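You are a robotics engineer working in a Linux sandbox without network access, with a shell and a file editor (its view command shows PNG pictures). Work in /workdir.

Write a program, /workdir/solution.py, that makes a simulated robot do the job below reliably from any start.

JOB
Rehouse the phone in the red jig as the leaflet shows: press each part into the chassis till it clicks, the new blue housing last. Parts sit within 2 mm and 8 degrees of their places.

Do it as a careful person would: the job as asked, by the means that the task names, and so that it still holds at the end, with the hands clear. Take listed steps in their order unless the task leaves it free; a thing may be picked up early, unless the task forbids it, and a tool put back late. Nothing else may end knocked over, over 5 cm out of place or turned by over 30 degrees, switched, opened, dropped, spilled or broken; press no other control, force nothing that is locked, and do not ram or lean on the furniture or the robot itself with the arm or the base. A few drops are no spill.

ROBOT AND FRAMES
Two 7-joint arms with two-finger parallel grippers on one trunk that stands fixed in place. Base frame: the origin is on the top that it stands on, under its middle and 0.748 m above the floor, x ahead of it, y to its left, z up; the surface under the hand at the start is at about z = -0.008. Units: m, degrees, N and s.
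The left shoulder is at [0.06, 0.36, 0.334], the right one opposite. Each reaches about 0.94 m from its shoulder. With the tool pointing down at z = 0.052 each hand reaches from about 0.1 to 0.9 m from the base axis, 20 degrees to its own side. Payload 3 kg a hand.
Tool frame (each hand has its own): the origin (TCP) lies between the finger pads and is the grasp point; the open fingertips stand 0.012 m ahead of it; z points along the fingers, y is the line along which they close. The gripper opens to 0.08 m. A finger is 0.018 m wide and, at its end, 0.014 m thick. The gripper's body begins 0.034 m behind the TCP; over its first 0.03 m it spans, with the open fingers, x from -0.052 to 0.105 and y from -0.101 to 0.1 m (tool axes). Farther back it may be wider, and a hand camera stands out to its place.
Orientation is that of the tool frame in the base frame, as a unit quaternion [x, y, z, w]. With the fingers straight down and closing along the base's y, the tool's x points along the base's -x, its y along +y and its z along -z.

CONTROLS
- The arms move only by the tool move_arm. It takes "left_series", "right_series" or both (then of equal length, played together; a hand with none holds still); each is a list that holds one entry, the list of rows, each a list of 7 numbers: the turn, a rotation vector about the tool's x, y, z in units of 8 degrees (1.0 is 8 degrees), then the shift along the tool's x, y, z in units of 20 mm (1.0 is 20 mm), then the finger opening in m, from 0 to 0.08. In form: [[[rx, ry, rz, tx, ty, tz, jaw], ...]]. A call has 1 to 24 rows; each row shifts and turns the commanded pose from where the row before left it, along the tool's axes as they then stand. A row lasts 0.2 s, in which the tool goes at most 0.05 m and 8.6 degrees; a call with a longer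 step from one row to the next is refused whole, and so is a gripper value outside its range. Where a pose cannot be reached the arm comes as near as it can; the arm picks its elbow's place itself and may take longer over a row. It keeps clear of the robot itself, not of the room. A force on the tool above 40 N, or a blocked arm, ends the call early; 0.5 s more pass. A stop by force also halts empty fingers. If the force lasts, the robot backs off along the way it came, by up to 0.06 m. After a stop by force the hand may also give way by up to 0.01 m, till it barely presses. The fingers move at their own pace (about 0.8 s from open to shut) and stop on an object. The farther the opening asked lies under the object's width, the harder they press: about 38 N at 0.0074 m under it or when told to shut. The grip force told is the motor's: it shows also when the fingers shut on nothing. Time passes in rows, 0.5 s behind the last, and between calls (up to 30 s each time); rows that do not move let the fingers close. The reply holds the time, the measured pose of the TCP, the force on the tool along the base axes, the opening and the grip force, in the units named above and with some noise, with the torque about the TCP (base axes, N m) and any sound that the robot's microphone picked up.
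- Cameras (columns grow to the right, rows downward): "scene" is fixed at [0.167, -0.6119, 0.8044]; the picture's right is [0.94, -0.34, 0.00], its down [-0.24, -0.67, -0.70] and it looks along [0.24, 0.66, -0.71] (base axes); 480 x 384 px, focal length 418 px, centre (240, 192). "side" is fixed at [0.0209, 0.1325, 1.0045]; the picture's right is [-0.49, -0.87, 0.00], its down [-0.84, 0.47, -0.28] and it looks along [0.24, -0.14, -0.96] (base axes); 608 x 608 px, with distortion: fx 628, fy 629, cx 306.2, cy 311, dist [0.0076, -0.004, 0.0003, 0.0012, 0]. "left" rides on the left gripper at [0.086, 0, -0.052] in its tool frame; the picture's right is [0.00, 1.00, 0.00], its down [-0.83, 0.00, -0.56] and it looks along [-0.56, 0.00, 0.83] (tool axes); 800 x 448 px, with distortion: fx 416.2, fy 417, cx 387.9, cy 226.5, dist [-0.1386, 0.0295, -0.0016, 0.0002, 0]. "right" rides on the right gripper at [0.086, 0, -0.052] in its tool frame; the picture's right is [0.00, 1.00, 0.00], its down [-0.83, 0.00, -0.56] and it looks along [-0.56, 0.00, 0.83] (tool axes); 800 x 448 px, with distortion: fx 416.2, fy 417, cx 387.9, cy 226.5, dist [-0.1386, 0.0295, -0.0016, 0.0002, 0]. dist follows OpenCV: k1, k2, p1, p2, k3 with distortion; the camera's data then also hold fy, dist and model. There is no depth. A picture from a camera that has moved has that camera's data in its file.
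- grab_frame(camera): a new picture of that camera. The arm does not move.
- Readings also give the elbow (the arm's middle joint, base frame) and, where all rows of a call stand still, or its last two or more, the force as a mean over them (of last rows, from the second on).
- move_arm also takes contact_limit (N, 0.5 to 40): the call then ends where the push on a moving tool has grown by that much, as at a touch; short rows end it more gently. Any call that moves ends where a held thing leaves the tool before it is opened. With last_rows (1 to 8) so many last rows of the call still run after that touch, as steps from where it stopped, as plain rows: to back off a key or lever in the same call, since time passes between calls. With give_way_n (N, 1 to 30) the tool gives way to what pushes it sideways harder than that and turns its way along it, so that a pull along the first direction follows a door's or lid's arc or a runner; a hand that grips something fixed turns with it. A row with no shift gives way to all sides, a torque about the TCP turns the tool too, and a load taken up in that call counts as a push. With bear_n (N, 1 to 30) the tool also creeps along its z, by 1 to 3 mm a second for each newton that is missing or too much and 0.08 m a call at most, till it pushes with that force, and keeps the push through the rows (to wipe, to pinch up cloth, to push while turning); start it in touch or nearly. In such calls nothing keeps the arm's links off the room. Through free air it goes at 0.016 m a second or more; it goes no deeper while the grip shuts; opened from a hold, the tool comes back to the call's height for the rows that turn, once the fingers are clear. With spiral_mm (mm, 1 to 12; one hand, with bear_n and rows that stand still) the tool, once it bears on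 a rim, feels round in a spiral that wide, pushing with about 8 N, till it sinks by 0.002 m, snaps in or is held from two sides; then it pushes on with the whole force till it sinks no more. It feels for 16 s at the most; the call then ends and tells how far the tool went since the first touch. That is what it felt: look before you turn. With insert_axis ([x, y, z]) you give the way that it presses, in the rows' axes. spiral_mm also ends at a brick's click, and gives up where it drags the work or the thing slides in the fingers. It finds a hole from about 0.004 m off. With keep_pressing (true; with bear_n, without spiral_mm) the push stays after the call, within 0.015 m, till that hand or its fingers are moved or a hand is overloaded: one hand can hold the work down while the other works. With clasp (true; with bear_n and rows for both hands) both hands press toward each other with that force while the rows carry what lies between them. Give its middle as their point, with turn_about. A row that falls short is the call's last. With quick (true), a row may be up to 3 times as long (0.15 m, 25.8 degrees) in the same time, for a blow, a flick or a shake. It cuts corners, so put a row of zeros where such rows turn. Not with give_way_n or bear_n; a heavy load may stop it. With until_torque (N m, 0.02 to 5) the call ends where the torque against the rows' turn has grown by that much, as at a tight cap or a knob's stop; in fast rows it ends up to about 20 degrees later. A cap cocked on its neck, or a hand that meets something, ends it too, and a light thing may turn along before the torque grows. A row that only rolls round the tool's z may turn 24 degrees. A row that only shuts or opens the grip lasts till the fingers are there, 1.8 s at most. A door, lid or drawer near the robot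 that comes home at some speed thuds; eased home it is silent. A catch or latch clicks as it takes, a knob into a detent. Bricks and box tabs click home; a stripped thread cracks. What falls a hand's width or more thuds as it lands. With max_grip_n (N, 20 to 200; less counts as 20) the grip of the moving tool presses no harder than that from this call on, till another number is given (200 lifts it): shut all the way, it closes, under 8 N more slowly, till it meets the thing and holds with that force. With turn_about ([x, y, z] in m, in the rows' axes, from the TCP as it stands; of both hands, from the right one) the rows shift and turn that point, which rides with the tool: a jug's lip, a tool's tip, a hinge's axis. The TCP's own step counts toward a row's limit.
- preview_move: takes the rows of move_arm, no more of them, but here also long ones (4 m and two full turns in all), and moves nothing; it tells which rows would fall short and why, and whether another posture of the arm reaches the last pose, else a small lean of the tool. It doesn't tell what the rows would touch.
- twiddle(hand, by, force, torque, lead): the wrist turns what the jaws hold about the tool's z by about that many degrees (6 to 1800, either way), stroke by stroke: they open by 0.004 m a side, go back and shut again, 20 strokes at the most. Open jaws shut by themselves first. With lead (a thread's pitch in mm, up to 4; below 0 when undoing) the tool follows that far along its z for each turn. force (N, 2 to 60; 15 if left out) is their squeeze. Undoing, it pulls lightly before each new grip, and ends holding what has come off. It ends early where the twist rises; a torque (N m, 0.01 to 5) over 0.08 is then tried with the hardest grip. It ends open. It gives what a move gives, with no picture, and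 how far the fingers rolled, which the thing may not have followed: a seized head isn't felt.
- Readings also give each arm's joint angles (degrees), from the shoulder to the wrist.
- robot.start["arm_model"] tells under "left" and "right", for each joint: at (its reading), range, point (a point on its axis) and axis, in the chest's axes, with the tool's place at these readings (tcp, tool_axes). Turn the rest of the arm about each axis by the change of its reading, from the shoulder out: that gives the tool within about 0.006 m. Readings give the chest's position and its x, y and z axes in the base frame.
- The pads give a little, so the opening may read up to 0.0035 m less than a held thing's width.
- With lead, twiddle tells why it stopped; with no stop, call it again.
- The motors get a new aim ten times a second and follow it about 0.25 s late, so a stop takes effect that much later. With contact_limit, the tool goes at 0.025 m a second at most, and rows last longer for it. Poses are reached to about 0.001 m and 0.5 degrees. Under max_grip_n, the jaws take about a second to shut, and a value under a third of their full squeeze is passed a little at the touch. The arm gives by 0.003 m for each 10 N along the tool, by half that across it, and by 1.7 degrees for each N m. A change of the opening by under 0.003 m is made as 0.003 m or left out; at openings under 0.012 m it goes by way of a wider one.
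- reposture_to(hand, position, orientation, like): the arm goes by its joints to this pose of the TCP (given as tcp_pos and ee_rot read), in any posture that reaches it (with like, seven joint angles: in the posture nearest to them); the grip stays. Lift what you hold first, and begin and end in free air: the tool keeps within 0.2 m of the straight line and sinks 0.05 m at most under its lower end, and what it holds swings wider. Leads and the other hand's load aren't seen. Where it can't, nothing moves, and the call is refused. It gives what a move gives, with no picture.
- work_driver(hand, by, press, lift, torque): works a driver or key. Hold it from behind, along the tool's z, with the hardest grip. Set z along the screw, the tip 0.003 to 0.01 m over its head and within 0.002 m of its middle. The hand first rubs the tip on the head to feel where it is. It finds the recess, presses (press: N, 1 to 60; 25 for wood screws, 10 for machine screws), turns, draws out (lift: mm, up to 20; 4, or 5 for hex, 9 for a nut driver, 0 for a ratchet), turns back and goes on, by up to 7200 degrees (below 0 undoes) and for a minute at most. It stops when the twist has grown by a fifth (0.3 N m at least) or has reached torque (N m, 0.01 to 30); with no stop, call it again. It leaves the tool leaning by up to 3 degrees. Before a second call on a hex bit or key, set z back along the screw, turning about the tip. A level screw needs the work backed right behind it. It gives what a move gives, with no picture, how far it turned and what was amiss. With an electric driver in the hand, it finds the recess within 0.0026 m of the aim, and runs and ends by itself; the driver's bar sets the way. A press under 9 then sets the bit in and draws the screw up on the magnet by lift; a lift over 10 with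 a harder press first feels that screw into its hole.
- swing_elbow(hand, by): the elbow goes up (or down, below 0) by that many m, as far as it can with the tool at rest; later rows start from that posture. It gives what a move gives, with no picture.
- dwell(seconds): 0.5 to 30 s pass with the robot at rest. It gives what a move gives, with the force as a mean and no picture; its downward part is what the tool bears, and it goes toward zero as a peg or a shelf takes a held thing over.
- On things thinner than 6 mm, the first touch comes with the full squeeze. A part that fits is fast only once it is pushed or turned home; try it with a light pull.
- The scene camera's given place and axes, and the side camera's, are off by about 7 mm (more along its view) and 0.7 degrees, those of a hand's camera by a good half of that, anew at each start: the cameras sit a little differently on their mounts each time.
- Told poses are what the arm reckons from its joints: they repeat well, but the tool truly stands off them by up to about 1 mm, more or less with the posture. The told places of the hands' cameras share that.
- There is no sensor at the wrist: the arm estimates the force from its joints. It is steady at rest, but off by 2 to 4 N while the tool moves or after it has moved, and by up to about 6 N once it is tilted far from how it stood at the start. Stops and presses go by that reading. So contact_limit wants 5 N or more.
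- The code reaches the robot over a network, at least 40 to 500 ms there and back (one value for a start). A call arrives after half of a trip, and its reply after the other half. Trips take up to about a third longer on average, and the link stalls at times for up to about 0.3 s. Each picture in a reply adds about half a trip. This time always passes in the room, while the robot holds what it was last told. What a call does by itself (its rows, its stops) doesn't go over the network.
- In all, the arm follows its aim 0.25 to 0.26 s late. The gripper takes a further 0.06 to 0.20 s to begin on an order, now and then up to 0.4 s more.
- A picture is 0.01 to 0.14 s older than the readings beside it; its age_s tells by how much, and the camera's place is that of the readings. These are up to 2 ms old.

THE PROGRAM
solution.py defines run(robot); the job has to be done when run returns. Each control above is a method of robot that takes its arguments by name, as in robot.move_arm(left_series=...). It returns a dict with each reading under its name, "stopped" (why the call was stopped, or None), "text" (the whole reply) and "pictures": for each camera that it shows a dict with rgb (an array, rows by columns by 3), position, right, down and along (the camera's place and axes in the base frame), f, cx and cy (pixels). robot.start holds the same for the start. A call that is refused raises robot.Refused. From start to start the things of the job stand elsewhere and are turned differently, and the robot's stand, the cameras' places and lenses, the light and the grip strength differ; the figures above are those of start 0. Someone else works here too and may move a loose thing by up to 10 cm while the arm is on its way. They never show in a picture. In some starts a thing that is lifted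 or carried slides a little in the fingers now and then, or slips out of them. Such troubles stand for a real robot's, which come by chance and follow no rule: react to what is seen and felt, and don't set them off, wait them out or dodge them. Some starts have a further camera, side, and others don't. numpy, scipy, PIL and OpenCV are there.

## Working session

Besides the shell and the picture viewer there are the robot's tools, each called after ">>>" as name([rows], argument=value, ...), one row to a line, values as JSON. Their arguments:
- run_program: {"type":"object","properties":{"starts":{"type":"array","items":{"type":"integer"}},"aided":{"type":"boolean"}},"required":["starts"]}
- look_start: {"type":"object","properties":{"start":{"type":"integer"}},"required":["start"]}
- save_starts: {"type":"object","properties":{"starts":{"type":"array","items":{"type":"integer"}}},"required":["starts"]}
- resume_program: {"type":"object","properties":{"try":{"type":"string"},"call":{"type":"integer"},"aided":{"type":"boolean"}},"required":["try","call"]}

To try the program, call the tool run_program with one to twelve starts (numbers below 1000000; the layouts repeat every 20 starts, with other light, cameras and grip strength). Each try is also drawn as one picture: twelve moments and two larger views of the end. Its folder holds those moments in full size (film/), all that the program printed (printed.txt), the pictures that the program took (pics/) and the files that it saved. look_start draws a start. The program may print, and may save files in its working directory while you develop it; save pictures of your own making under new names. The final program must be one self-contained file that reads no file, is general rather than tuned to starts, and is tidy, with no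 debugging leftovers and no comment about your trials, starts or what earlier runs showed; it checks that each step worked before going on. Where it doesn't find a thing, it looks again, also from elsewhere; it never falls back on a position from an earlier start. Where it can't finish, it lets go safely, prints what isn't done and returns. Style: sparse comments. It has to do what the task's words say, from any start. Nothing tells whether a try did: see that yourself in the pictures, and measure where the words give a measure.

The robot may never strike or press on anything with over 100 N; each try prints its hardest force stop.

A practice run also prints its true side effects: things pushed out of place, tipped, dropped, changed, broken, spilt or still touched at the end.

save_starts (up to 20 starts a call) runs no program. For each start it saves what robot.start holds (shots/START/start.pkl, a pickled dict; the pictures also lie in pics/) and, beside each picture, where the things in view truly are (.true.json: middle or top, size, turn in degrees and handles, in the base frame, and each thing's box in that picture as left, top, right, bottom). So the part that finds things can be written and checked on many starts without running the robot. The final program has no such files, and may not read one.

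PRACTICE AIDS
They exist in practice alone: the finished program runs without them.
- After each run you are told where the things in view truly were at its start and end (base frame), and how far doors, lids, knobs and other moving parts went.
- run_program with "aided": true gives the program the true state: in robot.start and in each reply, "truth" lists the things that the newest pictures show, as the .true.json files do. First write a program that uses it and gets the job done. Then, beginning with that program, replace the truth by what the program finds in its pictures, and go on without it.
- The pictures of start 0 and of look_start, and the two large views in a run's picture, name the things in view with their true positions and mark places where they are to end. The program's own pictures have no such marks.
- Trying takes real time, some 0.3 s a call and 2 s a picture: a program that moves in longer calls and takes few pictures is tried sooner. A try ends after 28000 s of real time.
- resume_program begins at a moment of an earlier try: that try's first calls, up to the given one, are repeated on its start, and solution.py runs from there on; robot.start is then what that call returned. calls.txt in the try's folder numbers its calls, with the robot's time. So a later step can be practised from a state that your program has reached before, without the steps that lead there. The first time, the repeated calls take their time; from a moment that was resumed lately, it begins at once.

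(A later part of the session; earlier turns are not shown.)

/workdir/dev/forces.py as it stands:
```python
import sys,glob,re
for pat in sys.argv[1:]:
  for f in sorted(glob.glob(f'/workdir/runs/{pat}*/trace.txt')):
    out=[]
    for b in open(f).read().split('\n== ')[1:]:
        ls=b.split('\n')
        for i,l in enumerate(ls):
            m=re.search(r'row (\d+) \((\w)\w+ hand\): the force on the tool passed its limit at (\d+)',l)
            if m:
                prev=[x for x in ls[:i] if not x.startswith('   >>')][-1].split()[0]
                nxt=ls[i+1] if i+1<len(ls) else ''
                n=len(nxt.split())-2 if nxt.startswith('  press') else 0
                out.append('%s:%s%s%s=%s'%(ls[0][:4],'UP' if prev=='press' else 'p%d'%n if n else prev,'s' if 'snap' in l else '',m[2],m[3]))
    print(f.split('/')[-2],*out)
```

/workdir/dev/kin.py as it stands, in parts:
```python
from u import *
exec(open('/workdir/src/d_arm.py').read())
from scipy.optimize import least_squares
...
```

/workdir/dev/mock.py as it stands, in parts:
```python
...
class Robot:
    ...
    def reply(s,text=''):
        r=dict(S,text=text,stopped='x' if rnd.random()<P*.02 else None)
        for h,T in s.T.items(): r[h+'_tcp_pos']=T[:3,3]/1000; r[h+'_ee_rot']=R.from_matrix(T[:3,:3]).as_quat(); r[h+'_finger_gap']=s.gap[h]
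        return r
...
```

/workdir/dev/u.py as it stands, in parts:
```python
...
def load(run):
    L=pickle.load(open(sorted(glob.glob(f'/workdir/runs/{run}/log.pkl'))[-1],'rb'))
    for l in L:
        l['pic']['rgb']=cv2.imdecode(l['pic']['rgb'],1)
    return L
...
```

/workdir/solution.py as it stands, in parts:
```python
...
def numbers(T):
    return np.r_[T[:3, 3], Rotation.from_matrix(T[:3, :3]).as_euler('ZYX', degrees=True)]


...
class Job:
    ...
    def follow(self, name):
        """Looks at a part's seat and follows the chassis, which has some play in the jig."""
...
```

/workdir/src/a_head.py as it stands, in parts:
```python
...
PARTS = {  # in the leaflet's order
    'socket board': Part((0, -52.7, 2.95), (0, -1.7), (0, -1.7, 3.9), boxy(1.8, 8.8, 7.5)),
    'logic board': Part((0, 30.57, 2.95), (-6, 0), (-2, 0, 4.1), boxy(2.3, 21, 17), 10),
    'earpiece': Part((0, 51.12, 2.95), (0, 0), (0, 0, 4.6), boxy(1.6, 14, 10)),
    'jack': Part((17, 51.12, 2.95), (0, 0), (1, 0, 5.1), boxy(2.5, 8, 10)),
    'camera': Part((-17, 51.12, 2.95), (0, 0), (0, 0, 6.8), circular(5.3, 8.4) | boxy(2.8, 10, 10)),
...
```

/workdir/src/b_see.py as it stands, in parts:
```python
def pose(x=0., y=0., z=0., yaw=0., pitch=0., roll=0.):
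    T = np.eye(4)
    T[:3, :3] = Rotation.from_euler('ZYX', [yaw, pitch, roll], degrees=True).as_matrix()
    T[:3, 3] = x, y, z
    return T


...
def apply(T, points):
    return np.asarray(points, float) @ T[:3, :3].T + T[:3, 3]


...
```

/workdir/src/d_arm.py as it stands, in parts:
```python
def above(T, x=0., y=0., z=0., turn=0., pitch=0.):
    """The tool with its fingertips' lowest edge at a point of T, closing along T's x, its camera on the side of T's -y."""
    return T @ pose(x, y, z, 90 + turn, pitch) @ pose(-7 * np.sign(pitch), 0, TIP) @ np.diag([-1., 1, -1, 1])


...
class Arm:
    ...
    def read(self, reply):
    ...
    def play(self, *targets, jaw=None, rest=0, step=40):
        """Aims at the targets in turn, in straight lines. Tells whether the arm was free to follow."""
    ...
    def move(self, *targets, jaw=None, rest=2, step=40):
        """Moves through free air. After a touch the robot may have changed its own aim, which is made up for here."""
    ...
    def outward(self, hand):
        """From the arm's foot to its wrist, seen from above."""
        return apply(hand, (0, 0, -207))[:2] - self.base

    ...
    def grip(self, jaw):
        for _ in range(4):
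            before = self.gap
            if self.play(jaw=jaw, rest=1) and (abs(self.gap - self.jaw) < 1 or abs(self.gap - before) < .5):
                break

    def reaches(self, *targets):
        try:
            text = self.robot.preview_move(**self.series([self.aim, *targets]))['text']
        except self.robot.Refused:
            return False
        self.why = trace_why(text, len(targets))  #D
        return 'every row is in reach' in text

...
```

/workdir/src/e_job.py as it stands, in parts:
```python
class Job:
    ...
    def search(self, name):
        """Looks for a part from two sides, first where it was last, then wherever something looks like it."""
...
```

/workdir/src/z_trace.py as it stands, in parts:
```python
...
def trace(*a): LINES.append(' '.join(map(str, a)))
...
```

```bash
cd /workdir && cat dev/exp.py | cut -c1-240; echo ----; cat dev/exp0.py | cut -c1-200 | head -30; echo; sed -n '214,226p' runs/037_start79/calls.txt; grep -n "chassis\|calib\|==" runs/037_start79/trace.txt | head -5; ls runs/033_start41 runs/022_start20; head -c 1500 runs/022_start20/printed.txt
```

```text
# usage: exp.py run time body.py : builds solution.py that resumes with the logged calibration
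from u import *
L=load(sys.argv[1]); t=float(sys.argv[2]); M={l['arm']:l['mount'] for l in L if l['t']<=t}
TM={l['arm']:numbers(inv(l['hand'])@View(l['pic']).told) for l in L}
ch=([l for l in L if l['t']>t+.2]+L[-1:])[0]['chassis']
s=''.join(open(f).read() for f in sorted(glob.glob('src/*.py')))
s+=f'''

def run(robot):
    robot.start.setdefault('arm_model', dict(left=dict(point=[[.06,.36]]), right=dict(point=[[.06,-.36]])))
    job = Job(robot); job.chassis = np.array({ch.tolist()})
    for a in job.arms:
        a.mount = np.array({ {k:v.tolist() for k,v in M.items()} }[a.name]); a.told_mounts = [{ {k:v.tolist() for k,v in TM.items()} }[a.name]] * 9; a.jaw = min(a.gap, 80)
    try: body(job, *job.arms)
    finally: trace_end()
'''+open(sys.argv[3]).read()
open('solution.py','w').write(s)
----
# usage: exp0.py layout z_jig body.py : builds solution.py for a whole try with known places
import sys,glob,pickle,numpy as np
d=pickle.load(open('dev/layouts.pkl','rb'))[int(sys.argv[1])]; z=float(sys.argv[2])
N={'socket board':'socket','logic board':'logic','loudspeaker':'speaker','link strip':'strip'}
names=['socket board','logic board','earpiece','jack','camera','motor','loudspeaker','link strip','battery','shield','housing']
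P={n:[float(v) for v in (*d[N.get(n,n)][0][:2],z+3.7,d[N.get(n,n)][0][3])] for n in names}
C={4:[222,18,z,-92],19:[306,-401,z,-86],2:[279,56,z,-88]}[int(sys.argv[1])]
s=''.join(open(f).read() for f in sorted(glob.glob('src/*.py')))
s+=f'''

def run(robot):
    job = Job(robot); job.chassis = pose(*{C}); job.places = {{n: pose(*p) for n, p in {P}.items()}}
    try: body(job, *job.arms[::-1])
    finally: trace_end()
def J(arm): return np.array(arm.reply[arm.name + '_joint angles']).round().astype(int).tolist(), (np.array(arm.reply[arm.name + '_elbow']) * 1000).round().astype(int).tolist()
def repost(arm, T, like):
    try: arm.read(arm.robot.reposture_to(hand=arm.name, position=(T[:3, 3] / 1000).tolist(), orientation=Rotation.from_matrix(T[:3, :3]).as_quat().tolist(), like=[float(v) for v in like]))
    except arm.robot.Refused as e: trace('T refused', str(e)[:200]); return False
    arm.aim = T; return True
def pv(arm, *targets):
    try: t = arm.robot.preview_move(**arm.series([arm.aim, *targets]))['text']
    except arm.robot.Refused as e: return 'REF'
    if 'every row' in t: return 'ok'
    m = re.search(r'short: row ([\\d, ]+) \\(row \\d+: (.*?); short by ([\\d.]+) m and ([\\d.]+)', t)
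    if not m: return t[:200]
    why = 'B' if 'body' in m[2] else 'O' if 'other arm' in m[2] else 'j' + ''.join(re.findall(r'\\d', m[2].split('(')[0])) if 'joint' in m[2] else 'S' if 'itself' in m[2] else m[2]
    return '%s%s:%d%s' % (m[1].replace(', ', ''), why, float(m[3]) * 1000, '' if 'another posture' in t else '!')
'''+open(sys.argv[3]).read()
open('solution.py','w').write(s)

214 293.6 s move_arm
215 295.4 s move_arm
216 295.7 s grab_frame
217 296.1 s preview_move
218 297.9 s move_arm
219 298.8 s move_arm
220 300.6 s move_arm
221 301.7 s move_arm
222 302.8 s move_arm
223 304.2 s move_arm
224 305.4 s move_arm
225 306.9 s move_arm
226 309.0 s move_arm
1:calib [ 3.01 -2.18  6.21 -0.03 -0.01 -0.41] [ 306.9  -401.41    1.84  -85.74] [1.   1.   1.   0.36 0.33 1.  ]
13:== socket board 34.2
15:  chassis [0.07 0.2  0.04 0.03] 1.0
23:  chassis [ 0.15 -0.09  0.06  0.01] 0.97
27:== logic board 84.0
runs/022_start20:
calls.txt
film
film.png
log.pkl
pics
printed.txt
solution.py
trace.txt

runs/033_start41:
calls.txt
film
film.png
log.pkl
pics
printed.txt
solution.py
trace.txt
```

```bash
cd /workdir && cat > /tmp/body.py <<'EOF'
def body(job, right, left):
    arm = job.arm = right
    G = [20]
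    real = job.robot.move_arm
    class R:
        Refused = job.robot.Refused
        def __getattr__(s, k): return getattr(job.robot, k)
        def move_arm(s, **k):
            k['max_grip_n'] = G[0]; r = real(**k)
            m = re.search(r'passed its limit at (\d+)', r['text'])
            if m: S.append(cur[0][:3] + m[1])
            return r
    arm.robot = R(); cur = ['']
    V = dict(base=(0, 20, 15, 0, 0), hard=(0, 200, 15, 0, 0), open=(3, 20, 15, 0, 0), roll=(0, 20, 15, 5, 0), yaw=(0, 20, 15, 0, 20), rollyaw=(0, 20, 15, 5, 20))
    print([round(float(np.linalg.norm(arm.outward(above(job.chassis @ pose(*PARTS['motor'].seat), 0, 0, 4, pitch=p))))) for p in (-5, 5, 15, 25, 35)])
    for v, (jaw, g, pitch, roll, yaw) in V.items():
        S = []; G[0] = g; F = []; n = 0
        for name in list(PARTS)[:6]:
            cur[0] = name; part = PARTS[name]
            P = job.chassis @ pose(*part.seat) @ pose(*part.press)
            pts = [above(P @ pose(pitch=roll), pitch=p, turn=yaw) for p in (-5, 5, 15, 25, 35)]
            point = next((T for T in pts if np.linalg.norm(arm.outward(T)) > 290 and arm.reaches(T)), pts[-1])
            arm.play(pose(z=15) @ point, jaw=jaw); arm.grip(jaw)
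            for k in range(4):
                pt = pose(*arm.dice.uniform(-.5, .5, 2)) @ point
                try: arm.move(pose(z=5) @ pt)
                except Trouble: pass
                free = arm.play(pose(z=-.5) @ pt, step=1.2)
                for _ in range(8):
                    if not free or arm.force[2] > 18: break
                    free = arm.play(pose(z=-1.8) @ arm.aim, step=1); n += 1
                F.append(int(arm.force[2]))
                arm.play(pose(z=3) @ pt, step=3)
            arm.play(pose(z=15) @ point)
        print(v, n, S, F)
EOF
cp dev/exp.py /tmp/exp.py; PYTHONPATH=dev python3 - <<'EOF'
import re
s=open('/workdir/dev/u.py').read(); print(s[:900])
EOF
```

```text
import sys,pickle,glob,time
exec(''.join(open(f).read() for f in sorted(glob.glob('/workdir/src/[a-c]_*.py'))))
np.set_printoptions(precision=2,suppress=True,linewidth=190)
KEY={'blue logic board':'logic board','green socket board':'socket board','square camera':'camera','gold earpiece':'earpiece','white headphone jack':'jack','round vibration motor':'motor','long loudspeaker':'loudspeaker','orange link strip':'link strip','black board shield':'shield','small phone battery':'battery','new blue housing':'housing'}
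def save(n,im): cv2.imwrite(n,cv2.cvtColor(np.ascontiguousarray(np.clip(im,0,255)).astype(np.uint8),cv2.COLOR_RGB2BGR))
def grid(ims,n):
    h=max(i.shape[0] for i in ims); w=max(i.shape[1] for i in ims)
    ims=[np.pad(i,((0,h-i.shape[0]),(0,w-i.shape[1]),(0,0))) for i in ims]; ims+=[ims[0]*0]*(-len(ims)%n)
    return np.vstack([np.hstack(ims[i:i+n]) for i in range(0,len(ims),n
```

```bash
cd /workdir && python3 dev/exp.py 037_start79 306.9 /tmp/body.py && python3 -m py_compile solution.py && tail -45 solution.py | head -12 | cut -c1-200
```

```text
    return '%s%s:%d%s' % (''.join('eglhtuvwxyz'[min(n - int(r), 10)] for r in m[1].split(',')), why, float(m[3]) * 1000, '' if 'another posture' in t else '!')


def run(robot):
    robot.start.setdefault('arm_model', dict(left=dict(point=[[.06,.36]]), right=dict(point=[[.06,-.36]])))
    job = Job(robot); job.chassis = np.array([[0.06979031528824939, 0.9975616832517008, 0.0, 306.85452602019336], [-0.997561683251701, 0.06979031528824933, 0.0, -401.56822868369636], [0.0, 0.0, 1.0, 1
    for a in job.arms:
        a.mount = np.array({'right': [[0.9999998090183069, 0.0005843167596695218, -0.00020133870589784087, 3.0119970209963527], [-0.0005828657647567274, 0.9999743902089528, 0.0071329652833542504, -2.1
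    try: body(job, *job.arms)
    finally: trace_end()
def body(job, right, left):
    arm = job.arm = right
```

>>> resume_program(try="037_start79", call=225)

```text
start 79: the program crashed; ended at 307 s after 0 calls; force stops 3, the hardest at 95 N; side effects: none; picture: runs/038_start79/film.png
truly, at the start (base frame, m): blue logic board middle [0.301, -0.561, 0.007], turned -106.0 degrees; green socket board middle [0.164, -0.221, 0.007], turned -88.0 degrees; square camera middle [0.274, -0.196, 0.009], turned -90.0 degrees; gold earpiece middle [0.274, -0.246, 0.008], turned -92.0 degrees; white headphone jack middle [0.274, -0.296, 0.008], turned -87.0 degrees; long loudspeaker middle [0.219, -0.246, 0.008], turned -91.0 degrees; orange link strip middle [0.192, -0.3, 0.007], turned -93.0 degrees; black board shield middle [0.243, -0.548, 0.008], turned -101.0 degrees; small phone battery middle [0.176, -0.532, 0.008], turned -103.0 degrees; new blue housing middle [0.214, -0.637, 0.01], turned -105.0 degrees; phone leaflet middle [0.533, -0.522, 0.125], turned -83.0 degrees; stripped phone chassis middle [0.306, -0.401, 0.005], turned -86.0 degrees; power bank leaflet middle [0.543, 0.234, 0.125], turned -86.0 degrees; blue charging board middle [0.366, -0.087, 0.035], turned -86.0 degrees; white sleeve middle [0.387, 0.05, 0.022], turned -86.0 degrees; large parts mat middle [0.224, -0.593, 0.003], turned -103.0 degrees
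truly, at the end (base frame, m): blue logic board middle [0.336, -0.398, 0.007], turned -86.0 degrees; green socket board middle [0.253, -0.405, 0.007], turned -86.0 degrees; square camera middle [0.355, -0.38, 0.008], turned -85.0 degrees; gold earpiece middle [0.357, -0.397, 0.007], turned -86.0 degrees; white headphone jack middle [0.358, -0.414, 0.007], turned -84.0 degrees; round vibration motor middle [0.264, -0.383, 0.007], turned -89.0 degrees; long loudspeaker middle [0.219, -0.246, 0.008], turned -91.0 degrees; orange link strip middle [0.192, -0.3, 0.007], turned -93.0 degrees; black board shield middle [0.243, -0.548, 0.008], turned -101.0 degrees; small phone battery middle [0.176, -0.532, 0.008], turned -103.0 degrees; new blue housing middle [0.214, -0.637, 0.01], turned -105.0 degrees; stripped phone chassis middle [0.306, -0.401, 0.005], turned -86.0 degrees; small parts mat middle [0.219, -0.246, -0.001], turned -90.0 degrees; large parts mat middle [0.224, -0.593, 0.003], turned -103.0 degrees; red button middle [0.226, -0.119, 0.01], turned -86.0 degrees; blue port bung middle [0.27, -0.116, 0.01], turned -86.0 degrees
Traceback (most recent call last):
  File "solution.py", line 1116, in run
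    a.mount = np.array({'right': [[0.9999998090183069, 0.0005843167596695218, -0.00020133870589784087, 3.0119970209963527], [-0.0005828657647567274, 0.9999743902089528, 0.0071329652833542504, -2.1833814596986194], [0.0002055014608168575, -0.007132846567649675, 0.9999745398103856, 6.205294449532043], [0.0, 0.0, 0.0, 1.0]]}[a.name]); a.told_mounts = [{'right': [86.69253665457506, -0.3138557697106421, -52.75868510335792, 89.95681498549727, -0.013401840856713526, -34.18654757308192]}[a.name]] * 9; a.jaw = min(a.gap, 80)
                       ~~~~~~~~~~~~~~~~~~~~~~~~~~~~~~~~~~~~~~~~~~~~~~~~~~~~~~~~~~~~~~~~~~~~~~~~~~~~~~~~~~~~~~~~~~~~~~~~~~~~~~~~~~~~~~~~~~~~~~~~~~~~~~~~~~~~~~~~~~~~~~~~~~~~~~~~~~~~~~~~~~~~~~~~~~~~~~~~~~~~~~~~~~~~~~~~~~~~~~~~~~~~~~~~~~~~~~~~~~~~~~~~~~~~~~~~~~~~~~~~~~~~~~~~~~~~~~~~~~~~~~~~~~~~~~~~~~~~~~~~~~~~~~~~~~~~~~~~~~~~^^^^^^^^
KeyError: 'left'
```

```bash
cd /workdir && sed -i 's/    for a in job.arms:/    for a in [a for a in job.arms if a.name in {list(M)}]:/' dev/exp.py && python3 dev/exp.py 037_start79 306.9 /tmp/body.py && python3 -m py_compile solution.py && grep -n "for a in \[a" solution.py
```

```text
1115:    for a in [a for a in job.arms if a.name in ['right']]:
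```

>>> resume_program(try="037_start79", call=225)

```text
start 79: the program ran to its end; ended at 1567 s after 988 calls; force stops 5, the hardest at 91 N; side effects: none; picture: runs/039_start79/film.png
truly, at the start (base frame, m): blue logic board middle [0.301, -0.561, 0.007], turned -106.0 degrees; green socket board middle [0.164, -0.221, 0.007], turned -88.0 degrees; square camera middle [0.274, -0.196, 0.009], turned -90.0 degrees; gold earpiece middle [0.274, -0.246, 0.008], turned -92.0 degrees; white headphone jack middle [0.274, -0.296, 0.008], turned -87.0 degrees; long loudspeaker middle [0.219, -0.246, 0.008], turned -91.0 degrees; orange link strip middle [0.192, -0.3, 0.007], turned -93.0 degrees; black board shield middle [0.243, -0.548, 0.008], turned -101.0 degrees; small phone battery middle [0.176, -0.532, 0.008], turned -103.0 degrees; new blue housing middle [0.214, -0.637, 0.01], turned -105.0 degrees; phone leaflet middle [0.533, -0.522, 0.125], turned -83.0 degrees; stripped phone chassis middle [0.306, -0.401, 0.005], turned -86.0 degrees; power bank leaflet middle [0.543, 0.234, 0.125], turned -86.0 degrees; blue charging board middle [0.366, -0.087, 0.035], turned -86.0 degrees; white sleeve middle [0.387, 0.05, 0.022], turned -86.0 degrees; large parts mat middle [0.224, -0.593, 0.003], turned -103.0 degrees
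truly, at the end (base frame, m): blue logic board middle [0.337, -0.399, 0.007], turned -86.0 degrees; green socket board middle [0.254, -0.405, 0.007], turned -86.0 degrees; square camera middle [0.356, -0.381, 0.008], turned -86.0 degrees; gold earpiece middle [0.357, -0.398, 0.007], turned -86.0 degrees; white headphone jack middle [0.359, -0.415, 0.007], turned -85.0 degrees; round vibration motor middle [0.265, -0.383, 0.007], turned -89.0 degrees; long loudspeaker middle [0.219, -0.246, 0.008], turned -91.0 degrees; orange link strip middle [0.192, -0.3, 0.007], turned -93.0 degrees; black board shield middle [0.243, -0.548, 0.008], turned -101.0 degrees; small phone battery middle [0.176, -0.532, 0.008], turned -103.0 degrees; new blue housing middle [0.214, -0.637, 0.01], turned -105.0 degrees; stripped phone chassis middle [0.306, -0.401, 0.005], turned -86.0 degrees; small parts mat middle [0.219, -0.246, -0.001], turned -90.0 degrees; large parts mat middle [0.224, -0.593, 0.003], turned -103.0 degrees; red button middle [0.226, -0.119, 0.01], turned -86.0 degrees; blue port bung middle [0.27, -0.116, 0.01], turned -86.0 degrees
[195, 219, 256, 292, 325]
base 62 ['soc40', 'soc40', 'soc40', 'log67', 'log91'] [19, -1, -1, 20, 0, 2, 20, 19, 20, 21, 19, 19, 23, 22, 18, 18, 22, 21, 22, 18, 23, 22, 25, 21]
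hard 68 [] [25, 24, 23, 24, 19, 18, 25, 19, 22, 23, 24, 22, 20, 20, 18, 21, 23, 24, 23, 24, 20, 18, 20, 18]
open 64 [] [24, 26, 20, 26, 20, 19, 20, 20, 20, 21, 21, 22, 20, 22, 20, 22, 21, 21, 21, 21, 20, 19, 20, 19]
roll 56 [] [23, 21, 26, 26, 21, 21, 22, 21, 22, 20, 19, 22, 18, 23, 23, 23, 21, 21, 20, 20, 20, 25, 26, 25]
yaw 69 [] [23, 26, 23, 21, 19, 19, 19, 19, 23, 23, 22, 22, 25, 24, 24, 24, 24, 24, 24, 25, 25, 22, 22, 20]
rollyaw 68 [] [22, 23, 22, 26, 21, 21, 25, 26, 21, 21, 22, 20, 19, 19, 21, 20, 22, 22, 21, 23, 26, 18, 26, 27]
```

```bash
cd /workdir && cat > /tmp/body.py <<'EOF'
def body(job, right, left):
    arm = job.arm = right
    G = [20]
    real = job.robot.move_arm
    class R:
        Refused = job.robot.Refused
        def __getattr__(s, k): return getattr(job.robot, k)
        def move_arm(s, **k):
            k['max_grip_n'] = G[0]; r = real(**k)
            m = re.search(r'passed its limit at (\d+)', r['text'])
            if m: S[v].append('%d%s%s' % (rnd, name[:3], m[1]))
            return r
    arm.robot = R()
    V = dict(open=(3, 20, 0, 0), hard=(0, 200, 0, 0), roll=(0, 20, 5, 0), yaw=(0, 20, 0, 20), base=(0, 20, 0, 0))
    S = {v: [] for v in V}; I = {}
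    for rnd in range(6):
      for v, (jaw, g, roll, yaw) in V.items():
        G[0] = g
        arm.grip(14); arm.grip(jaw)
        for name in list(PARTS)[:3]:
            part = PARTS[name]
            P = job.chassis @ pose(*part.seat) @ pose(*part.press)
            pts = [above(P @ pose(pitch=roll), pitch=p, turn=yaw) for p in (-5, 5, 15, 25, 35)]
            point = next((T for T in pts if np.linalg.norm(arm.outward(T)) > 290), pts[-1])
            arm.play(pose(z=10) @ point, jaw=jaw)
            for k in range(2):
                pt = pose(*arm.dice.uniform(-.5, .5, 2)) @ point
                try: arm.move(pose(z=5) @ pt)
                except Trouble: pass
                free = arm.play(pose(z=-.5) @ pt, step=1.2)
                for _ in range(8):
                    if not free or arm.force[2] > 18: break
                    free = arm.play(pose(z=-1.8) @ arm.aim, step=1)
                I[v] = arm.gap, arm.reply['right_gripper_force']
                arm.play(pose(z=3) @ pt, step=3)
            arm.play(pose(z=10) @ point)
    for v in V: print(v, I[v], *S[v])
EOF
python3 dev/exp.py 037_start79 306.9 /tmp/body.py && python3 -m py_compile solution.py; python3 - <<'EOF'
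import pickle,glob
for f in sorted(glob.glob('/tmp/srch_*.pkl')):
    D=pickle.load(open(f,'rb'))
    print('GOOD',*['%s %d/%d'%(n[:3],*[100*x for x in max(C,key=lambda c:min(c[0]+.1,c[1]))]) for r,n,k,ok,s,C,t,d in D if ok])
    print('BAD',*['%s t%d d%d %d/%d,%d/%d;'%(n[:3],t,d,*[100*x for x in max(C,key=lambda c:min(c[0]+.1,c[1]))+max(C)]) for r,n,k,ok,s,C,t,d in D if not ok])
EOF
```

```text
GOOD soc 82/75 log 88/91 ear 89/96 jac 94/86 cam 96/94 mot 97/91 lou 91/97 lin 66/87 shi 92/96 hou 92/72 hou 85/77
BAD bat t16 d5 66/76,66/76;
GOOD soc 79/76 log 89/91 ear 91/98 jac 83/78 cam 100/96 mot 100/96 lou 88/97 lin 74/70 bat 79/88 shi 93/98 hou 87/79
BAD hou t6 d4 89/77,89/77;
GOOD soc 73/76 soc 75/78 soc 74/77 log 84/92 ear 81/96 jac 56/77 jac 57/76 jac 63/79 jac 64/77 cam 83/95 bat 74/86 shi 91/99 hou 77/66
BAD soc t165 d34 34/63,34/63; soc t165 d62 32/68,40/42; soc t165 d126 41/48,50/32; soc t165 d109 26/61,46/33; mot t95 d40 39/47,43/-21; mot t95 d216 37/34,50/3; mot t95 d216 36/44,41/19; mot t95 d130 33/46,33/46; mot t95 d217 34/45,50/4; mot t95 d216 34/37,50/3; mot t95 d174 25/26,57/13; lou t180 d82 36/52,36/52; lou t180 d84 33/87,33/87; lou t180 d274 17/73,34/2; lou t180 d226 27/31,33/14; lou t180 d246 25/49,28/15; lou t180 d90 36/54,36/54; lou t180 d117 47/64,47/64; lin t3 d12 40/49,40/49; lin t3 d10 41/28,41/28; lin t3 d6 52/48,52/48; hou t7 d20 47/69,79/-100;
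GOOD soc 77/76 soc 80/86 soc 88/85 soc 81/84 soc 87/85 soc 88/88 soc 84/87 log 95/92 jac 91/79 cam 95/95 mot 100/97 lou 99/97 lin 77/90 lin 75/87 lin 78/87 lin 81/87 lin 84/88 lin 87/87 bat 73/85 shi 93/96 hou 74/94
BAD ear t149 d31 52/46,52/46; ear t149 d32 49/44,49/44; ear t149 d95 54/42,57/40; ear t149 d105 52/37,52/37; ear t149 d31 48/49,56/-13; ear t149 d30 39/25,43/-11; ear t149 d119 28/33,63/-9;
```

>>> resume_program(try="037_start79", call=225)

```text
start 79: the program ran to its end; ended at 2612 s after 1749 calls; force stops 14, the hardest at 85 N; side effects: rh frame was pushed out of place; picture: runs/040_start79/film.png
truly, at the start (base frame, m): blue logic board middle [0.301, -0.561, 0.007], turned -106.0 degrees; green socket board middle [0.164, -0.221, 0.007], turned -88.0 degrees; square camera middle [0.274, -0.196, 0.009], turned -90.0 degrees; gold earpiece middle [0.274, -0.246, 0.008], turned -92.0 degrees; white headphone jack middle [0.274, -0.296, 0.008], turned -87.0 degrees; long loudspeaker middle [0.219, -0.246, 0.008], turned -91.0 degrees; orange link strip middle [0.192, -0.3, 0.007], turned -93.0 degrees; black board shield middle [0.243, -0.548, 0.008], turned -101.0 degrees; small phone battery middle [0.176, -0.532, 0.008], turned -103.0 degrees; new blue housing middle [0.214, -0.637, 0.01], turned -105.0 degrees; phone leaflet middle [0.533, -0.522, 0.125], turned -83.0 degrees; stripped phone chassis middle [0.306, -0.401, 0.005], turned -86.0 degrees; power bank leaflet middle [0.543, 0.234, 0.125], turned -86.0 degrees; blue charging board middle [0.366, -0.087, 0.035], turned -86.0 degrees; white sleeve middle [0.387, 0.05, 0.022], turned -86.0 degrees; large parts mat middle [0.224, -0.593, 0.003],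 turned -103.0 degrees
truly, at the end (base frame, m): blue logic board middle [0.34, -0.457, 0.005], turned -82.0 degrees; green socket board middle [0.257, -0.468, 0.003], turned -82.0 degrees; square camera middle [0.356, -0.374, 0.006], turned -63.0 degrees; gold earpiece middle [0.36, -0.454, 0.005], turned -82.0 degrees; white headphone jack middle [0.362, -0.47, 0.002], turned -81.0 degrees; round vibration motor middle [0.267, -0.447, 0.008], turned -85.0 degrees; long loudspeaker middle [0.219, -0.246, 0.008], turned -91.0 degrees; orange link strip middle [0.192, -0.3, 0.007], turned -93.0 degrees; black board shield middle [0.243, -0.548, 0.008], turned -101.0 degrees; small phone battery middle [0.176, -0.532, 0.008], turned -103.0 degrees; new blue housing middle [0.214, -0.637, 0.01], turned -105.0 degrees; stripped phone chassis middle [0.309, -0.461, 0.002], turned -82.0 degrees; small parts mat middle [0.219, -0.246, -0.001], turned -90.0 degrees; phone leaflet middle [0.534, -0.522, 0.125], turned -83.0 degrees; large parts mat middle [0.224, -0.593, 0.003], turned -103.0 degrees; blue port bung middle [0.27, -0.116, 0.01], turned -86.0 degrees
open (4.0, 0.0) 0soc40 0soc40 0log66 3ear40
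hard (0.0, 30.4) 0soc40 0soc40
roll (0.0, 22.8) 1ear80 2ear71 4ear50 5ear52
yaw (0.0, 22.2) 1log85
base (0.0, 0.4) 1log40 1log40 3log40
```

```bash
cd /workdir && cut -c1-200 runs/040_start79/trace.txt | sed 's/(the readings are from after the stop); the commanded pose is now the measured one//; s/the force on the tool passed its limit//' | head -40
```

```text
   >> 315.6 ['stopped in row 5 (right hand):  at 40 N '] [ 1.8  1.8 -0.7]
   >> 323.3 ['stopped in row 3 (right hand):  at 40 N '] [ 1.5  1.2 -3.3]
  late (array([-0.04, -0.53, -0.13]), array([-0.03, -0.33, -4.02])) [ 0.9  1.8 -1.5]
  RESYNC (array([-0.04, -0.42, -0.13]), array([-0.04, -0.33, -3.92])) [ 1.   1.8 -1.5]
   >> 342.3 ['stopped in row 2 (right hand):  at 66 N '] [3.2 1.  1.2]
   >> 367.6 ['stopped in row 5 (right hand):  at 40 N '] [ 0.9  0.9 -1.4]
   >> 373.9 ['stopped in row 2 (right hand):  at 40 N '] [ 1.8  1.  -1.3]
  late (array([-0.04, -0.14,  0.03]), array([ 1.33, -1.04,  0.44])) [ 1.6  2.1 -0.7]
  RESYNC (array([-0.04, -0.14,  0.03]), array([ 1.33, -1.04,  0.44])) [ 1.4  1.9 -0.7]
   >> 576.1 ['heard: pop'] [ 1.1  0.9 -1.6]
   >> 577.5 ['heard: snap'] [ 0.7  0.8 -1.1]
  late (array([ 0.17,  0.28, -0.24]), array([-1.39,  0.7 , -0.82])) [ 0.7  0.8 -1.1]
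  RESYNC (array([ 0.17,  0.28, -0.24]), array([-1.39,  0.7 , -0.82])) [ 0.8  0.8 -1.2]
  late (array([ 0.05,  0.28, -0.01]), array([ 0.42, -1.28, -1.47])) [ 1.6  0.6 -0.7]
  RESYNC (array([ 0.05,  0.28, -0.01]), array([ 0.43, -1.28, -1.57])) [ 1.4  0.6 -0.6]
   >> 708.0 ['heard: pop'] [ 2.4  0.6 -1.1]
   >> 766.5 ['stopped in row 2 (right hand):  at 80 N '] [1.4 1.8 6.3]
   >> 806.8 ['stopped in row 2 (right hand):  at 85 N '] [ 0.8  0.9 -0.5]
   >> 868.8 ['stopped in row 2 (right hand):  at 40 N '] [2.2 0.7 0.3]
   >> 878.5 ['stopped in row 2 (right hand):  at 40 N '] [ 2.2 -0.3 -1.6]
  late (array([0.04, 0.17, 0.22]), array([-1.32,  0.2 , -1.22])) [ 2.5  0.2 -1.9]
  RESYNC (array([0.04, 0.17, 0.22]), array([-1.32,  0.2 , -1.22])) [ 2.5  0.1 -1.9]
  late (array([-0.05, -0.07, -0.25]), array([-0.72, -0.96, -1.37])) [ 1.8  0.7 -0.1]
  RESYNC (array([-0.05, -0.07, -0.25]), array([-0.71, -0.96, -1.47])) [1.9 0.4 0. ]
  late (array([-0.14, -0.09,  0.12]), array([-1.84,  0.32, -0.39])) [ 1.6  0.8 -2.5]
  RESYNC (array([-0.14, -0.09,  0.12]), array([-1.84,  0.32, -0.39])) [ 1.6  0.9 -2.3]
  late (array([ 0.1 ,  0.34, -0.01]), array([ 0.41, -0.95, -1.56])) [-0.1  0.  -0.7]
  RESYNC (array([ 0.1 ,  0.34, -0.01]), array([ 0.42, -0.94, -1.66])) [ 0.  -0.2 -0.7]
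   >> 1142.2 ['stopped in row 5 (right hand):  at 71 N '] [-0.1 -0.8 -0.5]
  late (array([-0.43,  0.05,  0.02]), array([ 0.52,  0.76, -1.71])) [ 1.4  0.6 -1.2]
  RESYNC (array([-0.43,  0.05,  0.02]), array([ 0.6 ,  0.77, -1.65])) [ 1.4  0.3 -1.2]
  late (array([ 0.33, -0.04, -0.1 ]), array([-1.37,  0.04, -2.06])) [ 1.4  1.  -0.9]
  RESYNC (array([ 0.33, -0.04, -0.1 ]), array([-1.29,  0.05, -2.  ])) [ 1.3  1.1 -1. ]
  late (array([0.15, 0.17, 0.34]), array([-1.53, -0.41, -0.64])) [-0.6  0.7  0.1]
  RESYNC (array([0.15, 0.17, 0.34]), array([-1.53, -0.41, -0.64])) [-0.6  0.7  0.4]
   >> 1396.1 ['stopped in row 2 (right hand):  at 40 N '] [1.2 0.3 0.1]
  late (array([-0.06,  0.05, -0.13]), array([-0.48,  0.16, -1.55])) [-0.6  0.8 -2.4]
  RESYNC (array([-0.06,  0.05, -0.13]), array([-0.58,  0.15, -1.56])) [-0.7  0.7 -2.5]
  late (array([-0.34, -0.13, -0.05]), array([-1.59, -1.41, -0.26])) [0.4 0.3 0.3]
  RESYNC (array([-0.34, -0.13, -0.05]), array([-1.59, -1.41, -0.26])) [0.4 0.2 0.2]
```

View /workdir/runs/040_start79/film.png

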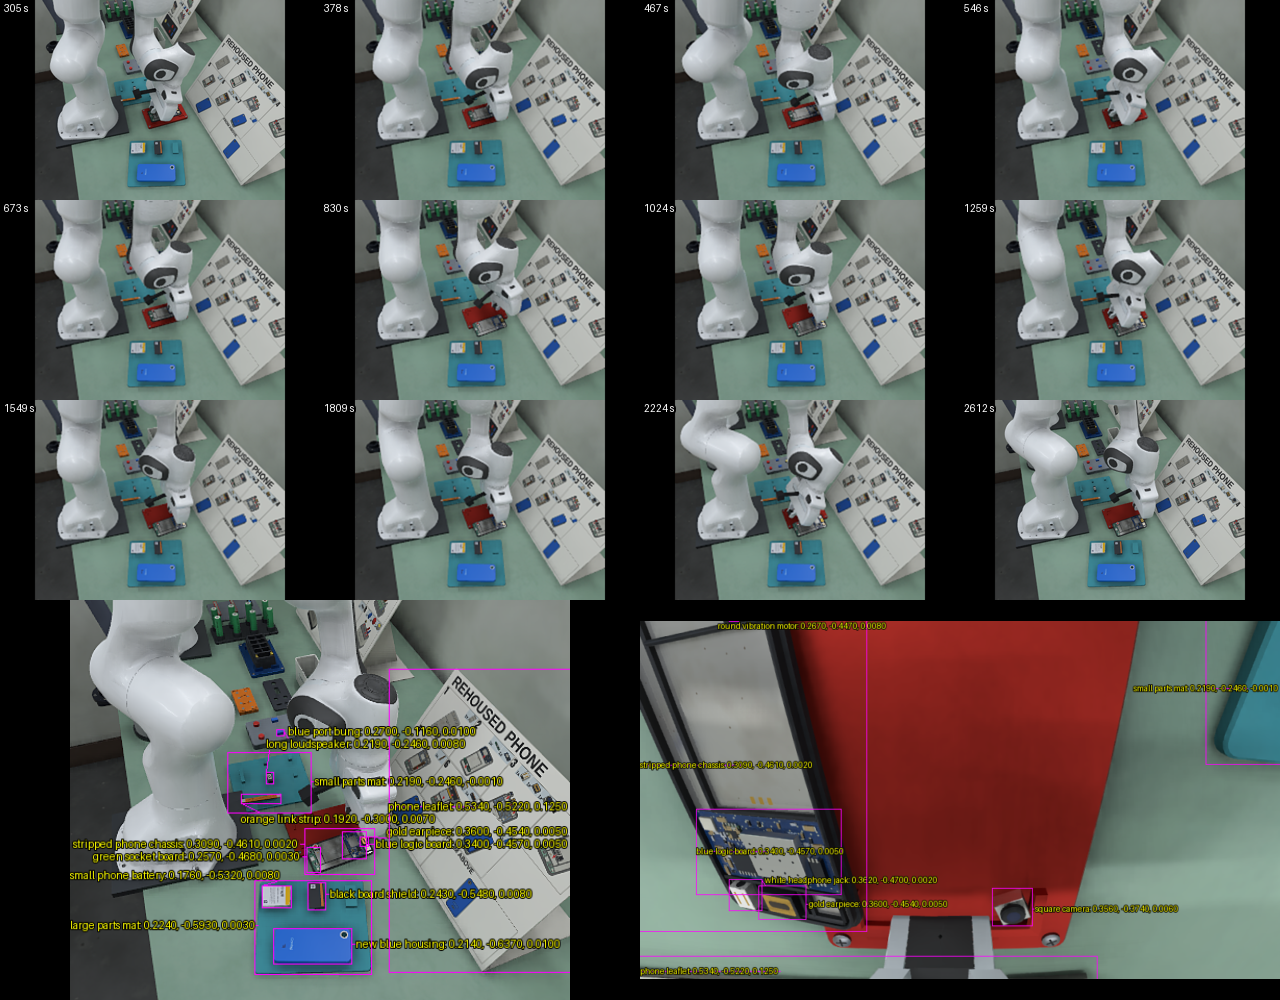

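```bash
cd /workdir && cat > dev/press.py <<'EOF'
from u import *
import collections
exec(open('/workdir/src/d_arm.py').read())
rows=[]
for pat in sys.argv[1:]:
  for f in sorted(glob.glob(f'/workdir/runs/{pat}*')):
    L=pickle.load(open(f+'/log.pkl','rb'))
    for b in open(f+'/trace.txt').read().split('\n== ')[1:]:
        n=re.sub(r' [\d.]+$','',b.split('\n')[0]); 
        if 'TROUBLE' in b.replace('TROUBLE test drop','') or '  inspect' not in b: continue
        l=[l for l in L if l['tag']=='follow' and l['name']==n][-1]; ch=l['chassis']; base=np.array([60,360 if l['arm']=='left' else -360]); P=PARTS[n]
        p=next((p for p in (-5,5,15,25,35) if np.linalg.norm(apply(above(ch@pose(*P.seat),*P.press,pitch=p),(0,0,-207))[:2]-base)>290),35)
        F=[int(x) for x in re.findall(r'limit at (\d+)',b[b.index('  inspect'):])]
        rows.append((n,p,l['arm'],max(F+[0])))
for key in (0,),(1,),(2,),(0,1):
    D=collections.defaultdict(list)
    for r in rows: D[tuple(r[k] for k in key)].append(r[3])
    print(' | '.join('%s %d/%d max %d'%(' '.join(str(x)[:6] for x in k),sum(x>0 for x in v),len(v),max(v)) for k,v in sorted(D.items())))
EOF
cd dev; python3 press.py 032 034 036 037; cd ..; grep -n -A16 "def press" src_old1/e_job.py src_old2/e_job.py | cut -d- -f3- | cut -c1-160; python3 dev/forces.py 023 027 029
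```

```text
src_old1/e_job.py:166:    def press(self, arm, name, found, drag=0):
        seat = self.chassis @ pose(*PARTS[name].seat)
        off = (inv(seat) @ found)[:2, 3]
        point = above(seat @ pose(*off), *PARTS[name].presses[0]) @ pose(z=-TIP)
        arm.move(pose(z=20) @ point, pose(z=4) @ point, jaw=0, rest=0)
        arm.grip(0)
        arm.sounds.clear()
        log = []  #D
        if drag:
            arm.move(pose(z=.3) @ point, step=1.5, rest=0, pressing=True)
            log.append((*numbers(inv(point) @ arm.at)[:3].round(1), arm.force[2]))  #D
            point = pose(*seat[:3, :2] @ off / np.linalg.norm(off) * -drag) @ point
            arm.move(pose(z=.3) @ point, step=.5, rest=0, pressing=True)
            log.append((*numbers(inv(point) @ arm.at)[:3].round(1), *arm.force))  #D
        for depth in np.arange(1, 10, 1.5):
            arm.move(pose(z=-depth) @ point, step=1.5, rest=0, pressing=True)
            log.append((round(arm.at[2, 3] - point[2, 3], 1), arm.force[2]))  #D

src_old2/e_job.py:212:    def press(self, name):
        """Presses harder and harder till it clicks. The shut fingers lean a little: flat on flat they judder."""
        arm = self.arm
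        point = above(self.chassis @ pose(*PARTS[name].seat), *PARTS[name].press, pitch=-5) @ pose(x=-6)
        arm.move(pose(z=18) @ point, pose(z=5) @ point, jaw=0)
        arm.grip(0)
        arm.play(pose(z=-1) @ point, step=1.2)
        log = [(arm.at[2, 3] - point[2, 3], arm.force[2])]  #D
        for _ in range(20):
            if arm.clicked or arm.force[2] > 31 or arm.at[2, 3] < point[2, 3] - 2:
                break
            arm.play(pose(z=-1.8 if arm.force[2] < 22 else -1) @ arm.aim, step=1)
            log.append((arm.at[2, 3] - point[2, 3], arm.force[2]))  #D
        trace('  press', ' '.join('/'.join('%.1f' % v for v in l) for l in log), arm.clicked)  #D
        arm.play(pose(z=3) @ point, step=4)
        arm.move(pose(z=15) @ point, step=8)
        if not arm.clicked:
023_start20
023_start22 logi:p3sr=40 earp:p1sr=40
023_start23
023_start24
023_start25
023_start26
027_start27 logi:p2sr=40 earp:p2sr=40 came:settler=40
027_start44
029_start34 loud:p2sr=40
029_start39 logi:p3sr=60 loud:settler=40
029_start64 logi:settlel=40 logi:UPl=40 earp:UPr=40Traceback (most recent call last):
  File "/workdir/dev/press.py", line 11, in <module>
    l=[l for l in L if l['tag']=='follow' and l['name']==n][-1]; ch=l['chassis']; base=np.array([60,360 if l['arm']=='left' else -360]); P=PARTS[n]
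      ~~~~~~~~~~~~~~~~~~~~~~~~~~~~~~~~~~~~~~~~~~~~~~~~~~~~~^^^^
IndexError: list index out of range
```

```bash
cd /workdir/dev; sed -i "s/l\['tag'\]=='follow'/l['tag'] in ('follow','inspect')/" press.py; python3 press.py 032 034 036 037; cd ..; for r in 023_start20 023_start23 023_start25 023_start26 027_start44; do echo $r; grep "  press" runs/$r/trace.txt | sed 's/  press//' | tr '\n' ';' | cut -c1-700; echo; done; grep -A22 "def press" runs/023_start20/solution.py; grep -A4 "^def above" runs/023_start20/solution.py
```

```text
batter 2/32 max 40 | camera 8/30 max 50 | earpie 13/30 max 48 | housin 4/26 max 40 | jack 5/31 max 59 | link s 3/30 max 58 | logic  25/29 max 75 | loudsp 16/31 max 62 | motor 9/29 max 95 | shield 0/31 max 0 | socket 16/30 max 40
-5 96/319 max 62 | 5 1/4 max 75 | 15 0/1 max 0 | 25 3/4 max 95 | 35 1/1 max 40
left 18/105 max 59 | right 83/224 max 95
batter -5 2/31 max 40 | batter 25 0/1 max 0 | camera -5 8/29 max 50 | camera 5 0/1 max 0 | earpie -5 13/29 max 48 | earpie 5 0/1 max 0 | housin -5 4/25 max 40 | housin 15 0/1 max 0 | jack -5 5/31 max 59 | link s -5 2/29 max 58 | link s 25 1/1 max 40 | logic  -5 24/28 max 53 | logic  5 1/1 max 75 | loudsp -5 15/30 max 62 | loudsp 25 1/1 max 46 | motor -5 8/28 max 40 | motor 25 1/1 max 95 | shield -5 0/30 max 0 | shield 5 0/1 max 0 | socket -5 15/29 max 40 | socket 35 1/1 max 40
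023_start20

023_start23

023_start25

023_start26

027_start44

    def press(self, name):
        """Presses harder and harder till it clicks. The shut fingers lean a little: flat on flat they judder."""
        arm = self.arm
        point = above(self.chassis @ pose(*PARTS[name].seat), *PARTS[name].press, pitch=-5) @ pose(x=-6)
        arm.move(pose(z=18) @ point, pose(z=5) @ point, jaw=0)
        arm.grip(0)
        arm.play(pose(z=-1) @ point, step=1.2)
        log = [(arm.at[2, 3] - point[2, 3], arm.force[2])]  #D
        for _ in range(20):
            if arm.clicked or arm.force[2] > 31 or arm.at[2, 3] < point[2, 3] - 2:
                break
            arm.play(pose(z=-1.8 if arm.force[2] < 22 else -1) @ arm.aim, step=1)
            log.append((arm.at[2, 3] - point[2, 3], arm.force[2]))  #D
        trace('  press', ' '.join('/'.join('%.1f' % v for v in l) for l in log), arm.clicked)  #D
        arm.play(pose(z=3) @ point, step=4)
        arm.move(pose(z=15) @ point, step=8)
        if not arm.clicked:
            raise Trouble('it did not click')

    def install(self, name):
        tried = []
        for _ in range(7):
            try:
def above(T, x=0., y=0., z=0., turn=0., pitch=0.):
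    """The tool with its fingertips at a point of T, closing along T's x, its camera on the side of T's -y."""
    return T @ pose(x, y, z, 90 + turn, pitch) @ pose(z=TIP) @ np.diag([-1., 1, -1, 1])
```

```bash
cd /workdir && grep -n "==\|>>\|choose" runs/037_start62/trace.txt | cut -c1-120 | head -12; awk '$2>118 && $2<135' runs/037_start62/calls.txt
```

```text
13:== socket board 29.9
14:  choose right 90 pitch 0 [ 0.  -1.7  1.8] 3.1 crowd 0.0 0.0 after 4 ['r0/0/-2=hlgB:6']
15:   >> 53.8 ['right hand out of reach, approached as far as the arm can: row 1'] [-0.1 -0.8 -0.7]
28:   >> 97.3 ['heard: snap'] [ 0.1 -2.8  8.6]
30:   >> 99.3 ['stopped in row 3 (right hand): the force on the tool passed its limit at 40 N (the readings are from aft
31:== logic board 100.7
32:  choose right 0 pitch 0 [-6.   0.   2.3] 0.1 crowd 0.0 0.0 after 0 []
43:   >> 133.1 ['heard: snap'] [-3.8 -6.7 20.3]
45:   >> 135.2 ['stopped in row 3 (right hand): the force on the tool passed its limit at 40 N (the readings are from af
48:== earpiece 138.6
49:  choose right 0 pitch 0 [0.  0.  1.6] 0.0 crowd 0.0 0.0 after 0 []
60:   >> 174.2 ['heard: snap'] [-1.1 -2.9  8.2]
83 119.0 s move_arm
84 119.1 s grab_frame
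85 120.4 s move_arm
86 121.6 s move_arm
87 122.6 s move_arm
88 123.6 s move_arm
89 125.0 s move_arm
90 125.1 s grab_frame
91 125.3 s preview_move
92 126.7 s move_arm
93 127.5 s move_arm
94 129.1 s move_arm
95 130.1 s move_arm
96 131.0 s move_arm
97 132.0 s move_arm
98 133.1 s move_arm
99 134.0 s move_arm
```

```bash
cd /workdir && awk '$2>135 && $2<141' runs/037_start62/calls.txt; cat > /tmp/body.py <<'EOF'
def body(job, right, left):
    arm = job.arm = right; job.done = list(PARTS)[:2]
    G = [20]
    real = job.robot.move_arm
    class R:
        Refused = job.robot.Refused
        def __getattr__(s, k): return getattr(job.robot, k)
        def move_arm(s, **k):
            k['max_grip_n'] = G[0]; r = real(**k)
            m = re.search(r'row (\d+).*passed its limit at (\d+)', r['text'])
            if m: S[v].append('%d%s%s%s=%s' % (rnd, name[:3], ph, m[1], m[2]))
            return r
    arm.robot = R()
    V = dict(base=(0, 20, -5, 0, 0), open=(3, 20, -5, 0, 0), hard=(0, 200, -5, 0, 0), roll=(0, 20, -5, 4, 0), yaw=(0, 20, -5, 0, 25), flat=(0, 20, 0, 0, 0), p10=(0, 20, 10, 0, 0))
    S = {v: [] for v in V}; I = {}
    for rnd in range(4):
      for v, (jaw, g, pitch, roll, yaw) in V.items():
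        G[0] = g
        for name in job.done:
            part = PARTS[name]; ph = 'x'
            P = job.chassis @ pose(*part.seat) @ pose(*part.press)
            pt = above(P @ pose(pitch=roll), pitch=pitch, turn=yaw)
            arm.move(pose(z=20) @ pt, jaw=jaw); arm.grip(jaw)
            for k in range(2):
                ph = 'a'; arm.move(pose(z=5) @ pt)
                ph = 'b'; free = arm.play(pose(z=-.5) @ pt, step=1.2); F = [arm.force]
                for i in range(8):
                    if not free or arm.force[2] > 15: break
                    ph = 'cdefghij'[i]; free = arm.play(pose(z=-1.8) @ arm.aim, step=1); F.append(arm.force)
                ph = 'U'; up = arm.play(pose(z=3) @ pt, step=3)
                trace('P', rnd, v, name[:3], free, up, *F)
                ph = 'x'; arm.move(pose(z=15) @ pt)
        job.follow('logic board'); trace('C', numbers(job.chassis)[:4])
    for v in V: print(v, *S[v])
EOF
python3 dev/exp.py 037_start62 138.6 /tmp/body.py && python3 -m py_compile solution.py
```

```text
100 135.2 s move_arm
101 136.6 s move_arm
102 137.4 s move_arm
103 138.6 s move_arm
104 140.2 s move_arm
105 140.3 s preview_move
```

>>> resume_program(try="037_start62", call=103)

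```text
start 62: the program ran to its end; ended at 1206 s after 924 calls; force stops 89, the hardest at 53 N; side effects: none; picture: runs/041_start62/film.png
truly, at the start (base frame, m): blue logic board middle [0.306, -0.059, 0.005], turned -80.0 degrees; green socket board middle [0.167, 0.231, 0.005], turned -90.0 degrees; square camera middle [0.277, 0.252, 0.007], turned -92.0 degrees; gold earpiece middle [0.276, 0.202, 0.006], turned -94.0 degrees; white headphone jack middle [0.274, 0.152, 0.006], turned -89.0 degrees; round vibration motor middle [0.222, 0.254, 0.005], turned -91.0 degrees; long loudspeaker middle [0.221, 0.204, 0.006], turned -93.0 degrees; orange link strip middle [0.191, 0.151, 0.005], turned -95.0 degrees; black board shield middle [0.248, -0.073, 0.006], turned -75.0 degrees; small phone battery middle [0.18, -0.089, 0.006], turned -77.0 degrees; new blue housing middle [0.262, -0.166, 0.008], turned -79.0 degrees; blue charging board middle [0.352, 0.367, 0.033], turned -88.0 degrees; phone leaflet middle [0.537, 0.08, 0.123], turned -71.0 degrees; white sleeve middle [0.379, 0.504, 0.02], turned -88.0 degrees; silver torch lens middle [0.294, 0.367, 0.008], turned -88.0 degrees; power bank leaflet middle [0.542, 0.681, 0.123], turned -88.0 degrees
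truly, at the end (base frame, m): blue logic board middle [0.31, 0.058, 0.005], turned -88.0 degrees; green socket board middle [0.227, 0.055, 0.005], turned -88.0 degrees; square camera middle [0.277, 0.252, 0.007], turned -92.0 degrees; gold earpiece middle [0.276, 0.202, 0.006], turned -94.0 degrees; white headphone jack middle [0.274, 0.152, 0.006], turned -89.0 degrees; round vibration motor middle [0.222, 0.254, 0.005], turned -91.0 degrees; long loudspeaker middle [0.221, 0.204, 0.006], turned -93.0 degrees; orange link strip middle [0.191, 0.151, 0.005], turned -95.0 degrees; black board shield middle [0.248, -0.073, 0.006], turned -75.0 degrees; small phone battery middle [0.18, -0.089, 0.006], turned -77.0 degrees; new blue housing middle [0.262, -0.166, 0.008], turned -79.0 degrees; stripped phone chassis middle [0.279, 0.057, 0.003], turned -88.0 degrees; small parts mat middle [0.221, 0.204, -0.003], turned -92.0 degrees; large parts mat middle [0.251, -0.121, 0.001], turned -77.0 degrees; phone leaflet middle [0.537, 0.08, 0.123], turned -71.0 degrees; blue port bung middle [0.254, 0.343, 0.008], turned -88.0 degrees
base 0socc2=40 0socc2=40 0loge2=40 1socU3=40 1logU2=40 1logf1=40 2socU3=40 2socc2=40 2logU2=40 2logU2=40 3socc2=40 3socc2=40 3loge2=40 3loge2=40
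open 0socc2=40 0socc2=40 0logf2=40 1socU3=40 1logU2=40 1loge2=40 2socb5=40 2socb5=40 2logU3=40 2logU3=40 3socc2=40 3socc2=40 3loge2=40 3logU1=40
hard 0socc2=40 0logU3=40 0logU3=40 1socU2=40 1logU3=40 1loge2=40 2socc2=40 2socc2=40 2logU3=40 2logU3=40 3socc2=40 3logU3=40 3logU3=40
roll 0logU3=40 2logU3=40 3logU4=40
yaw 0socc2=40 0socc2=40 0loge2=40 0logU3=40 1socd2=40 1socU2=40 1logU2=40 2socd2=40 2loge2=40 2logU3=40 3socc2=40 3socU1=40 3socc2=40 3logU4=40 3loge2=40 3logU1=40
flat 0socc2=53 0socU1=40 0socb5=40 0loge2=45 0loge2=40 1logU3=40 1logU2=40 2socc2=40 2loge2=40 2loge2=41 3socb5=40 3logU2=40
p10 0socc2=40 0socc2=40 0loge2=40 0logb5=40 1socc2=40 1socc2=40 1logU3=40 1loge2=40 2socb5=40 2socc2=40 2logd2=40 2logU3=40 3socb5=40 3loge2=40 3logd2=40
```

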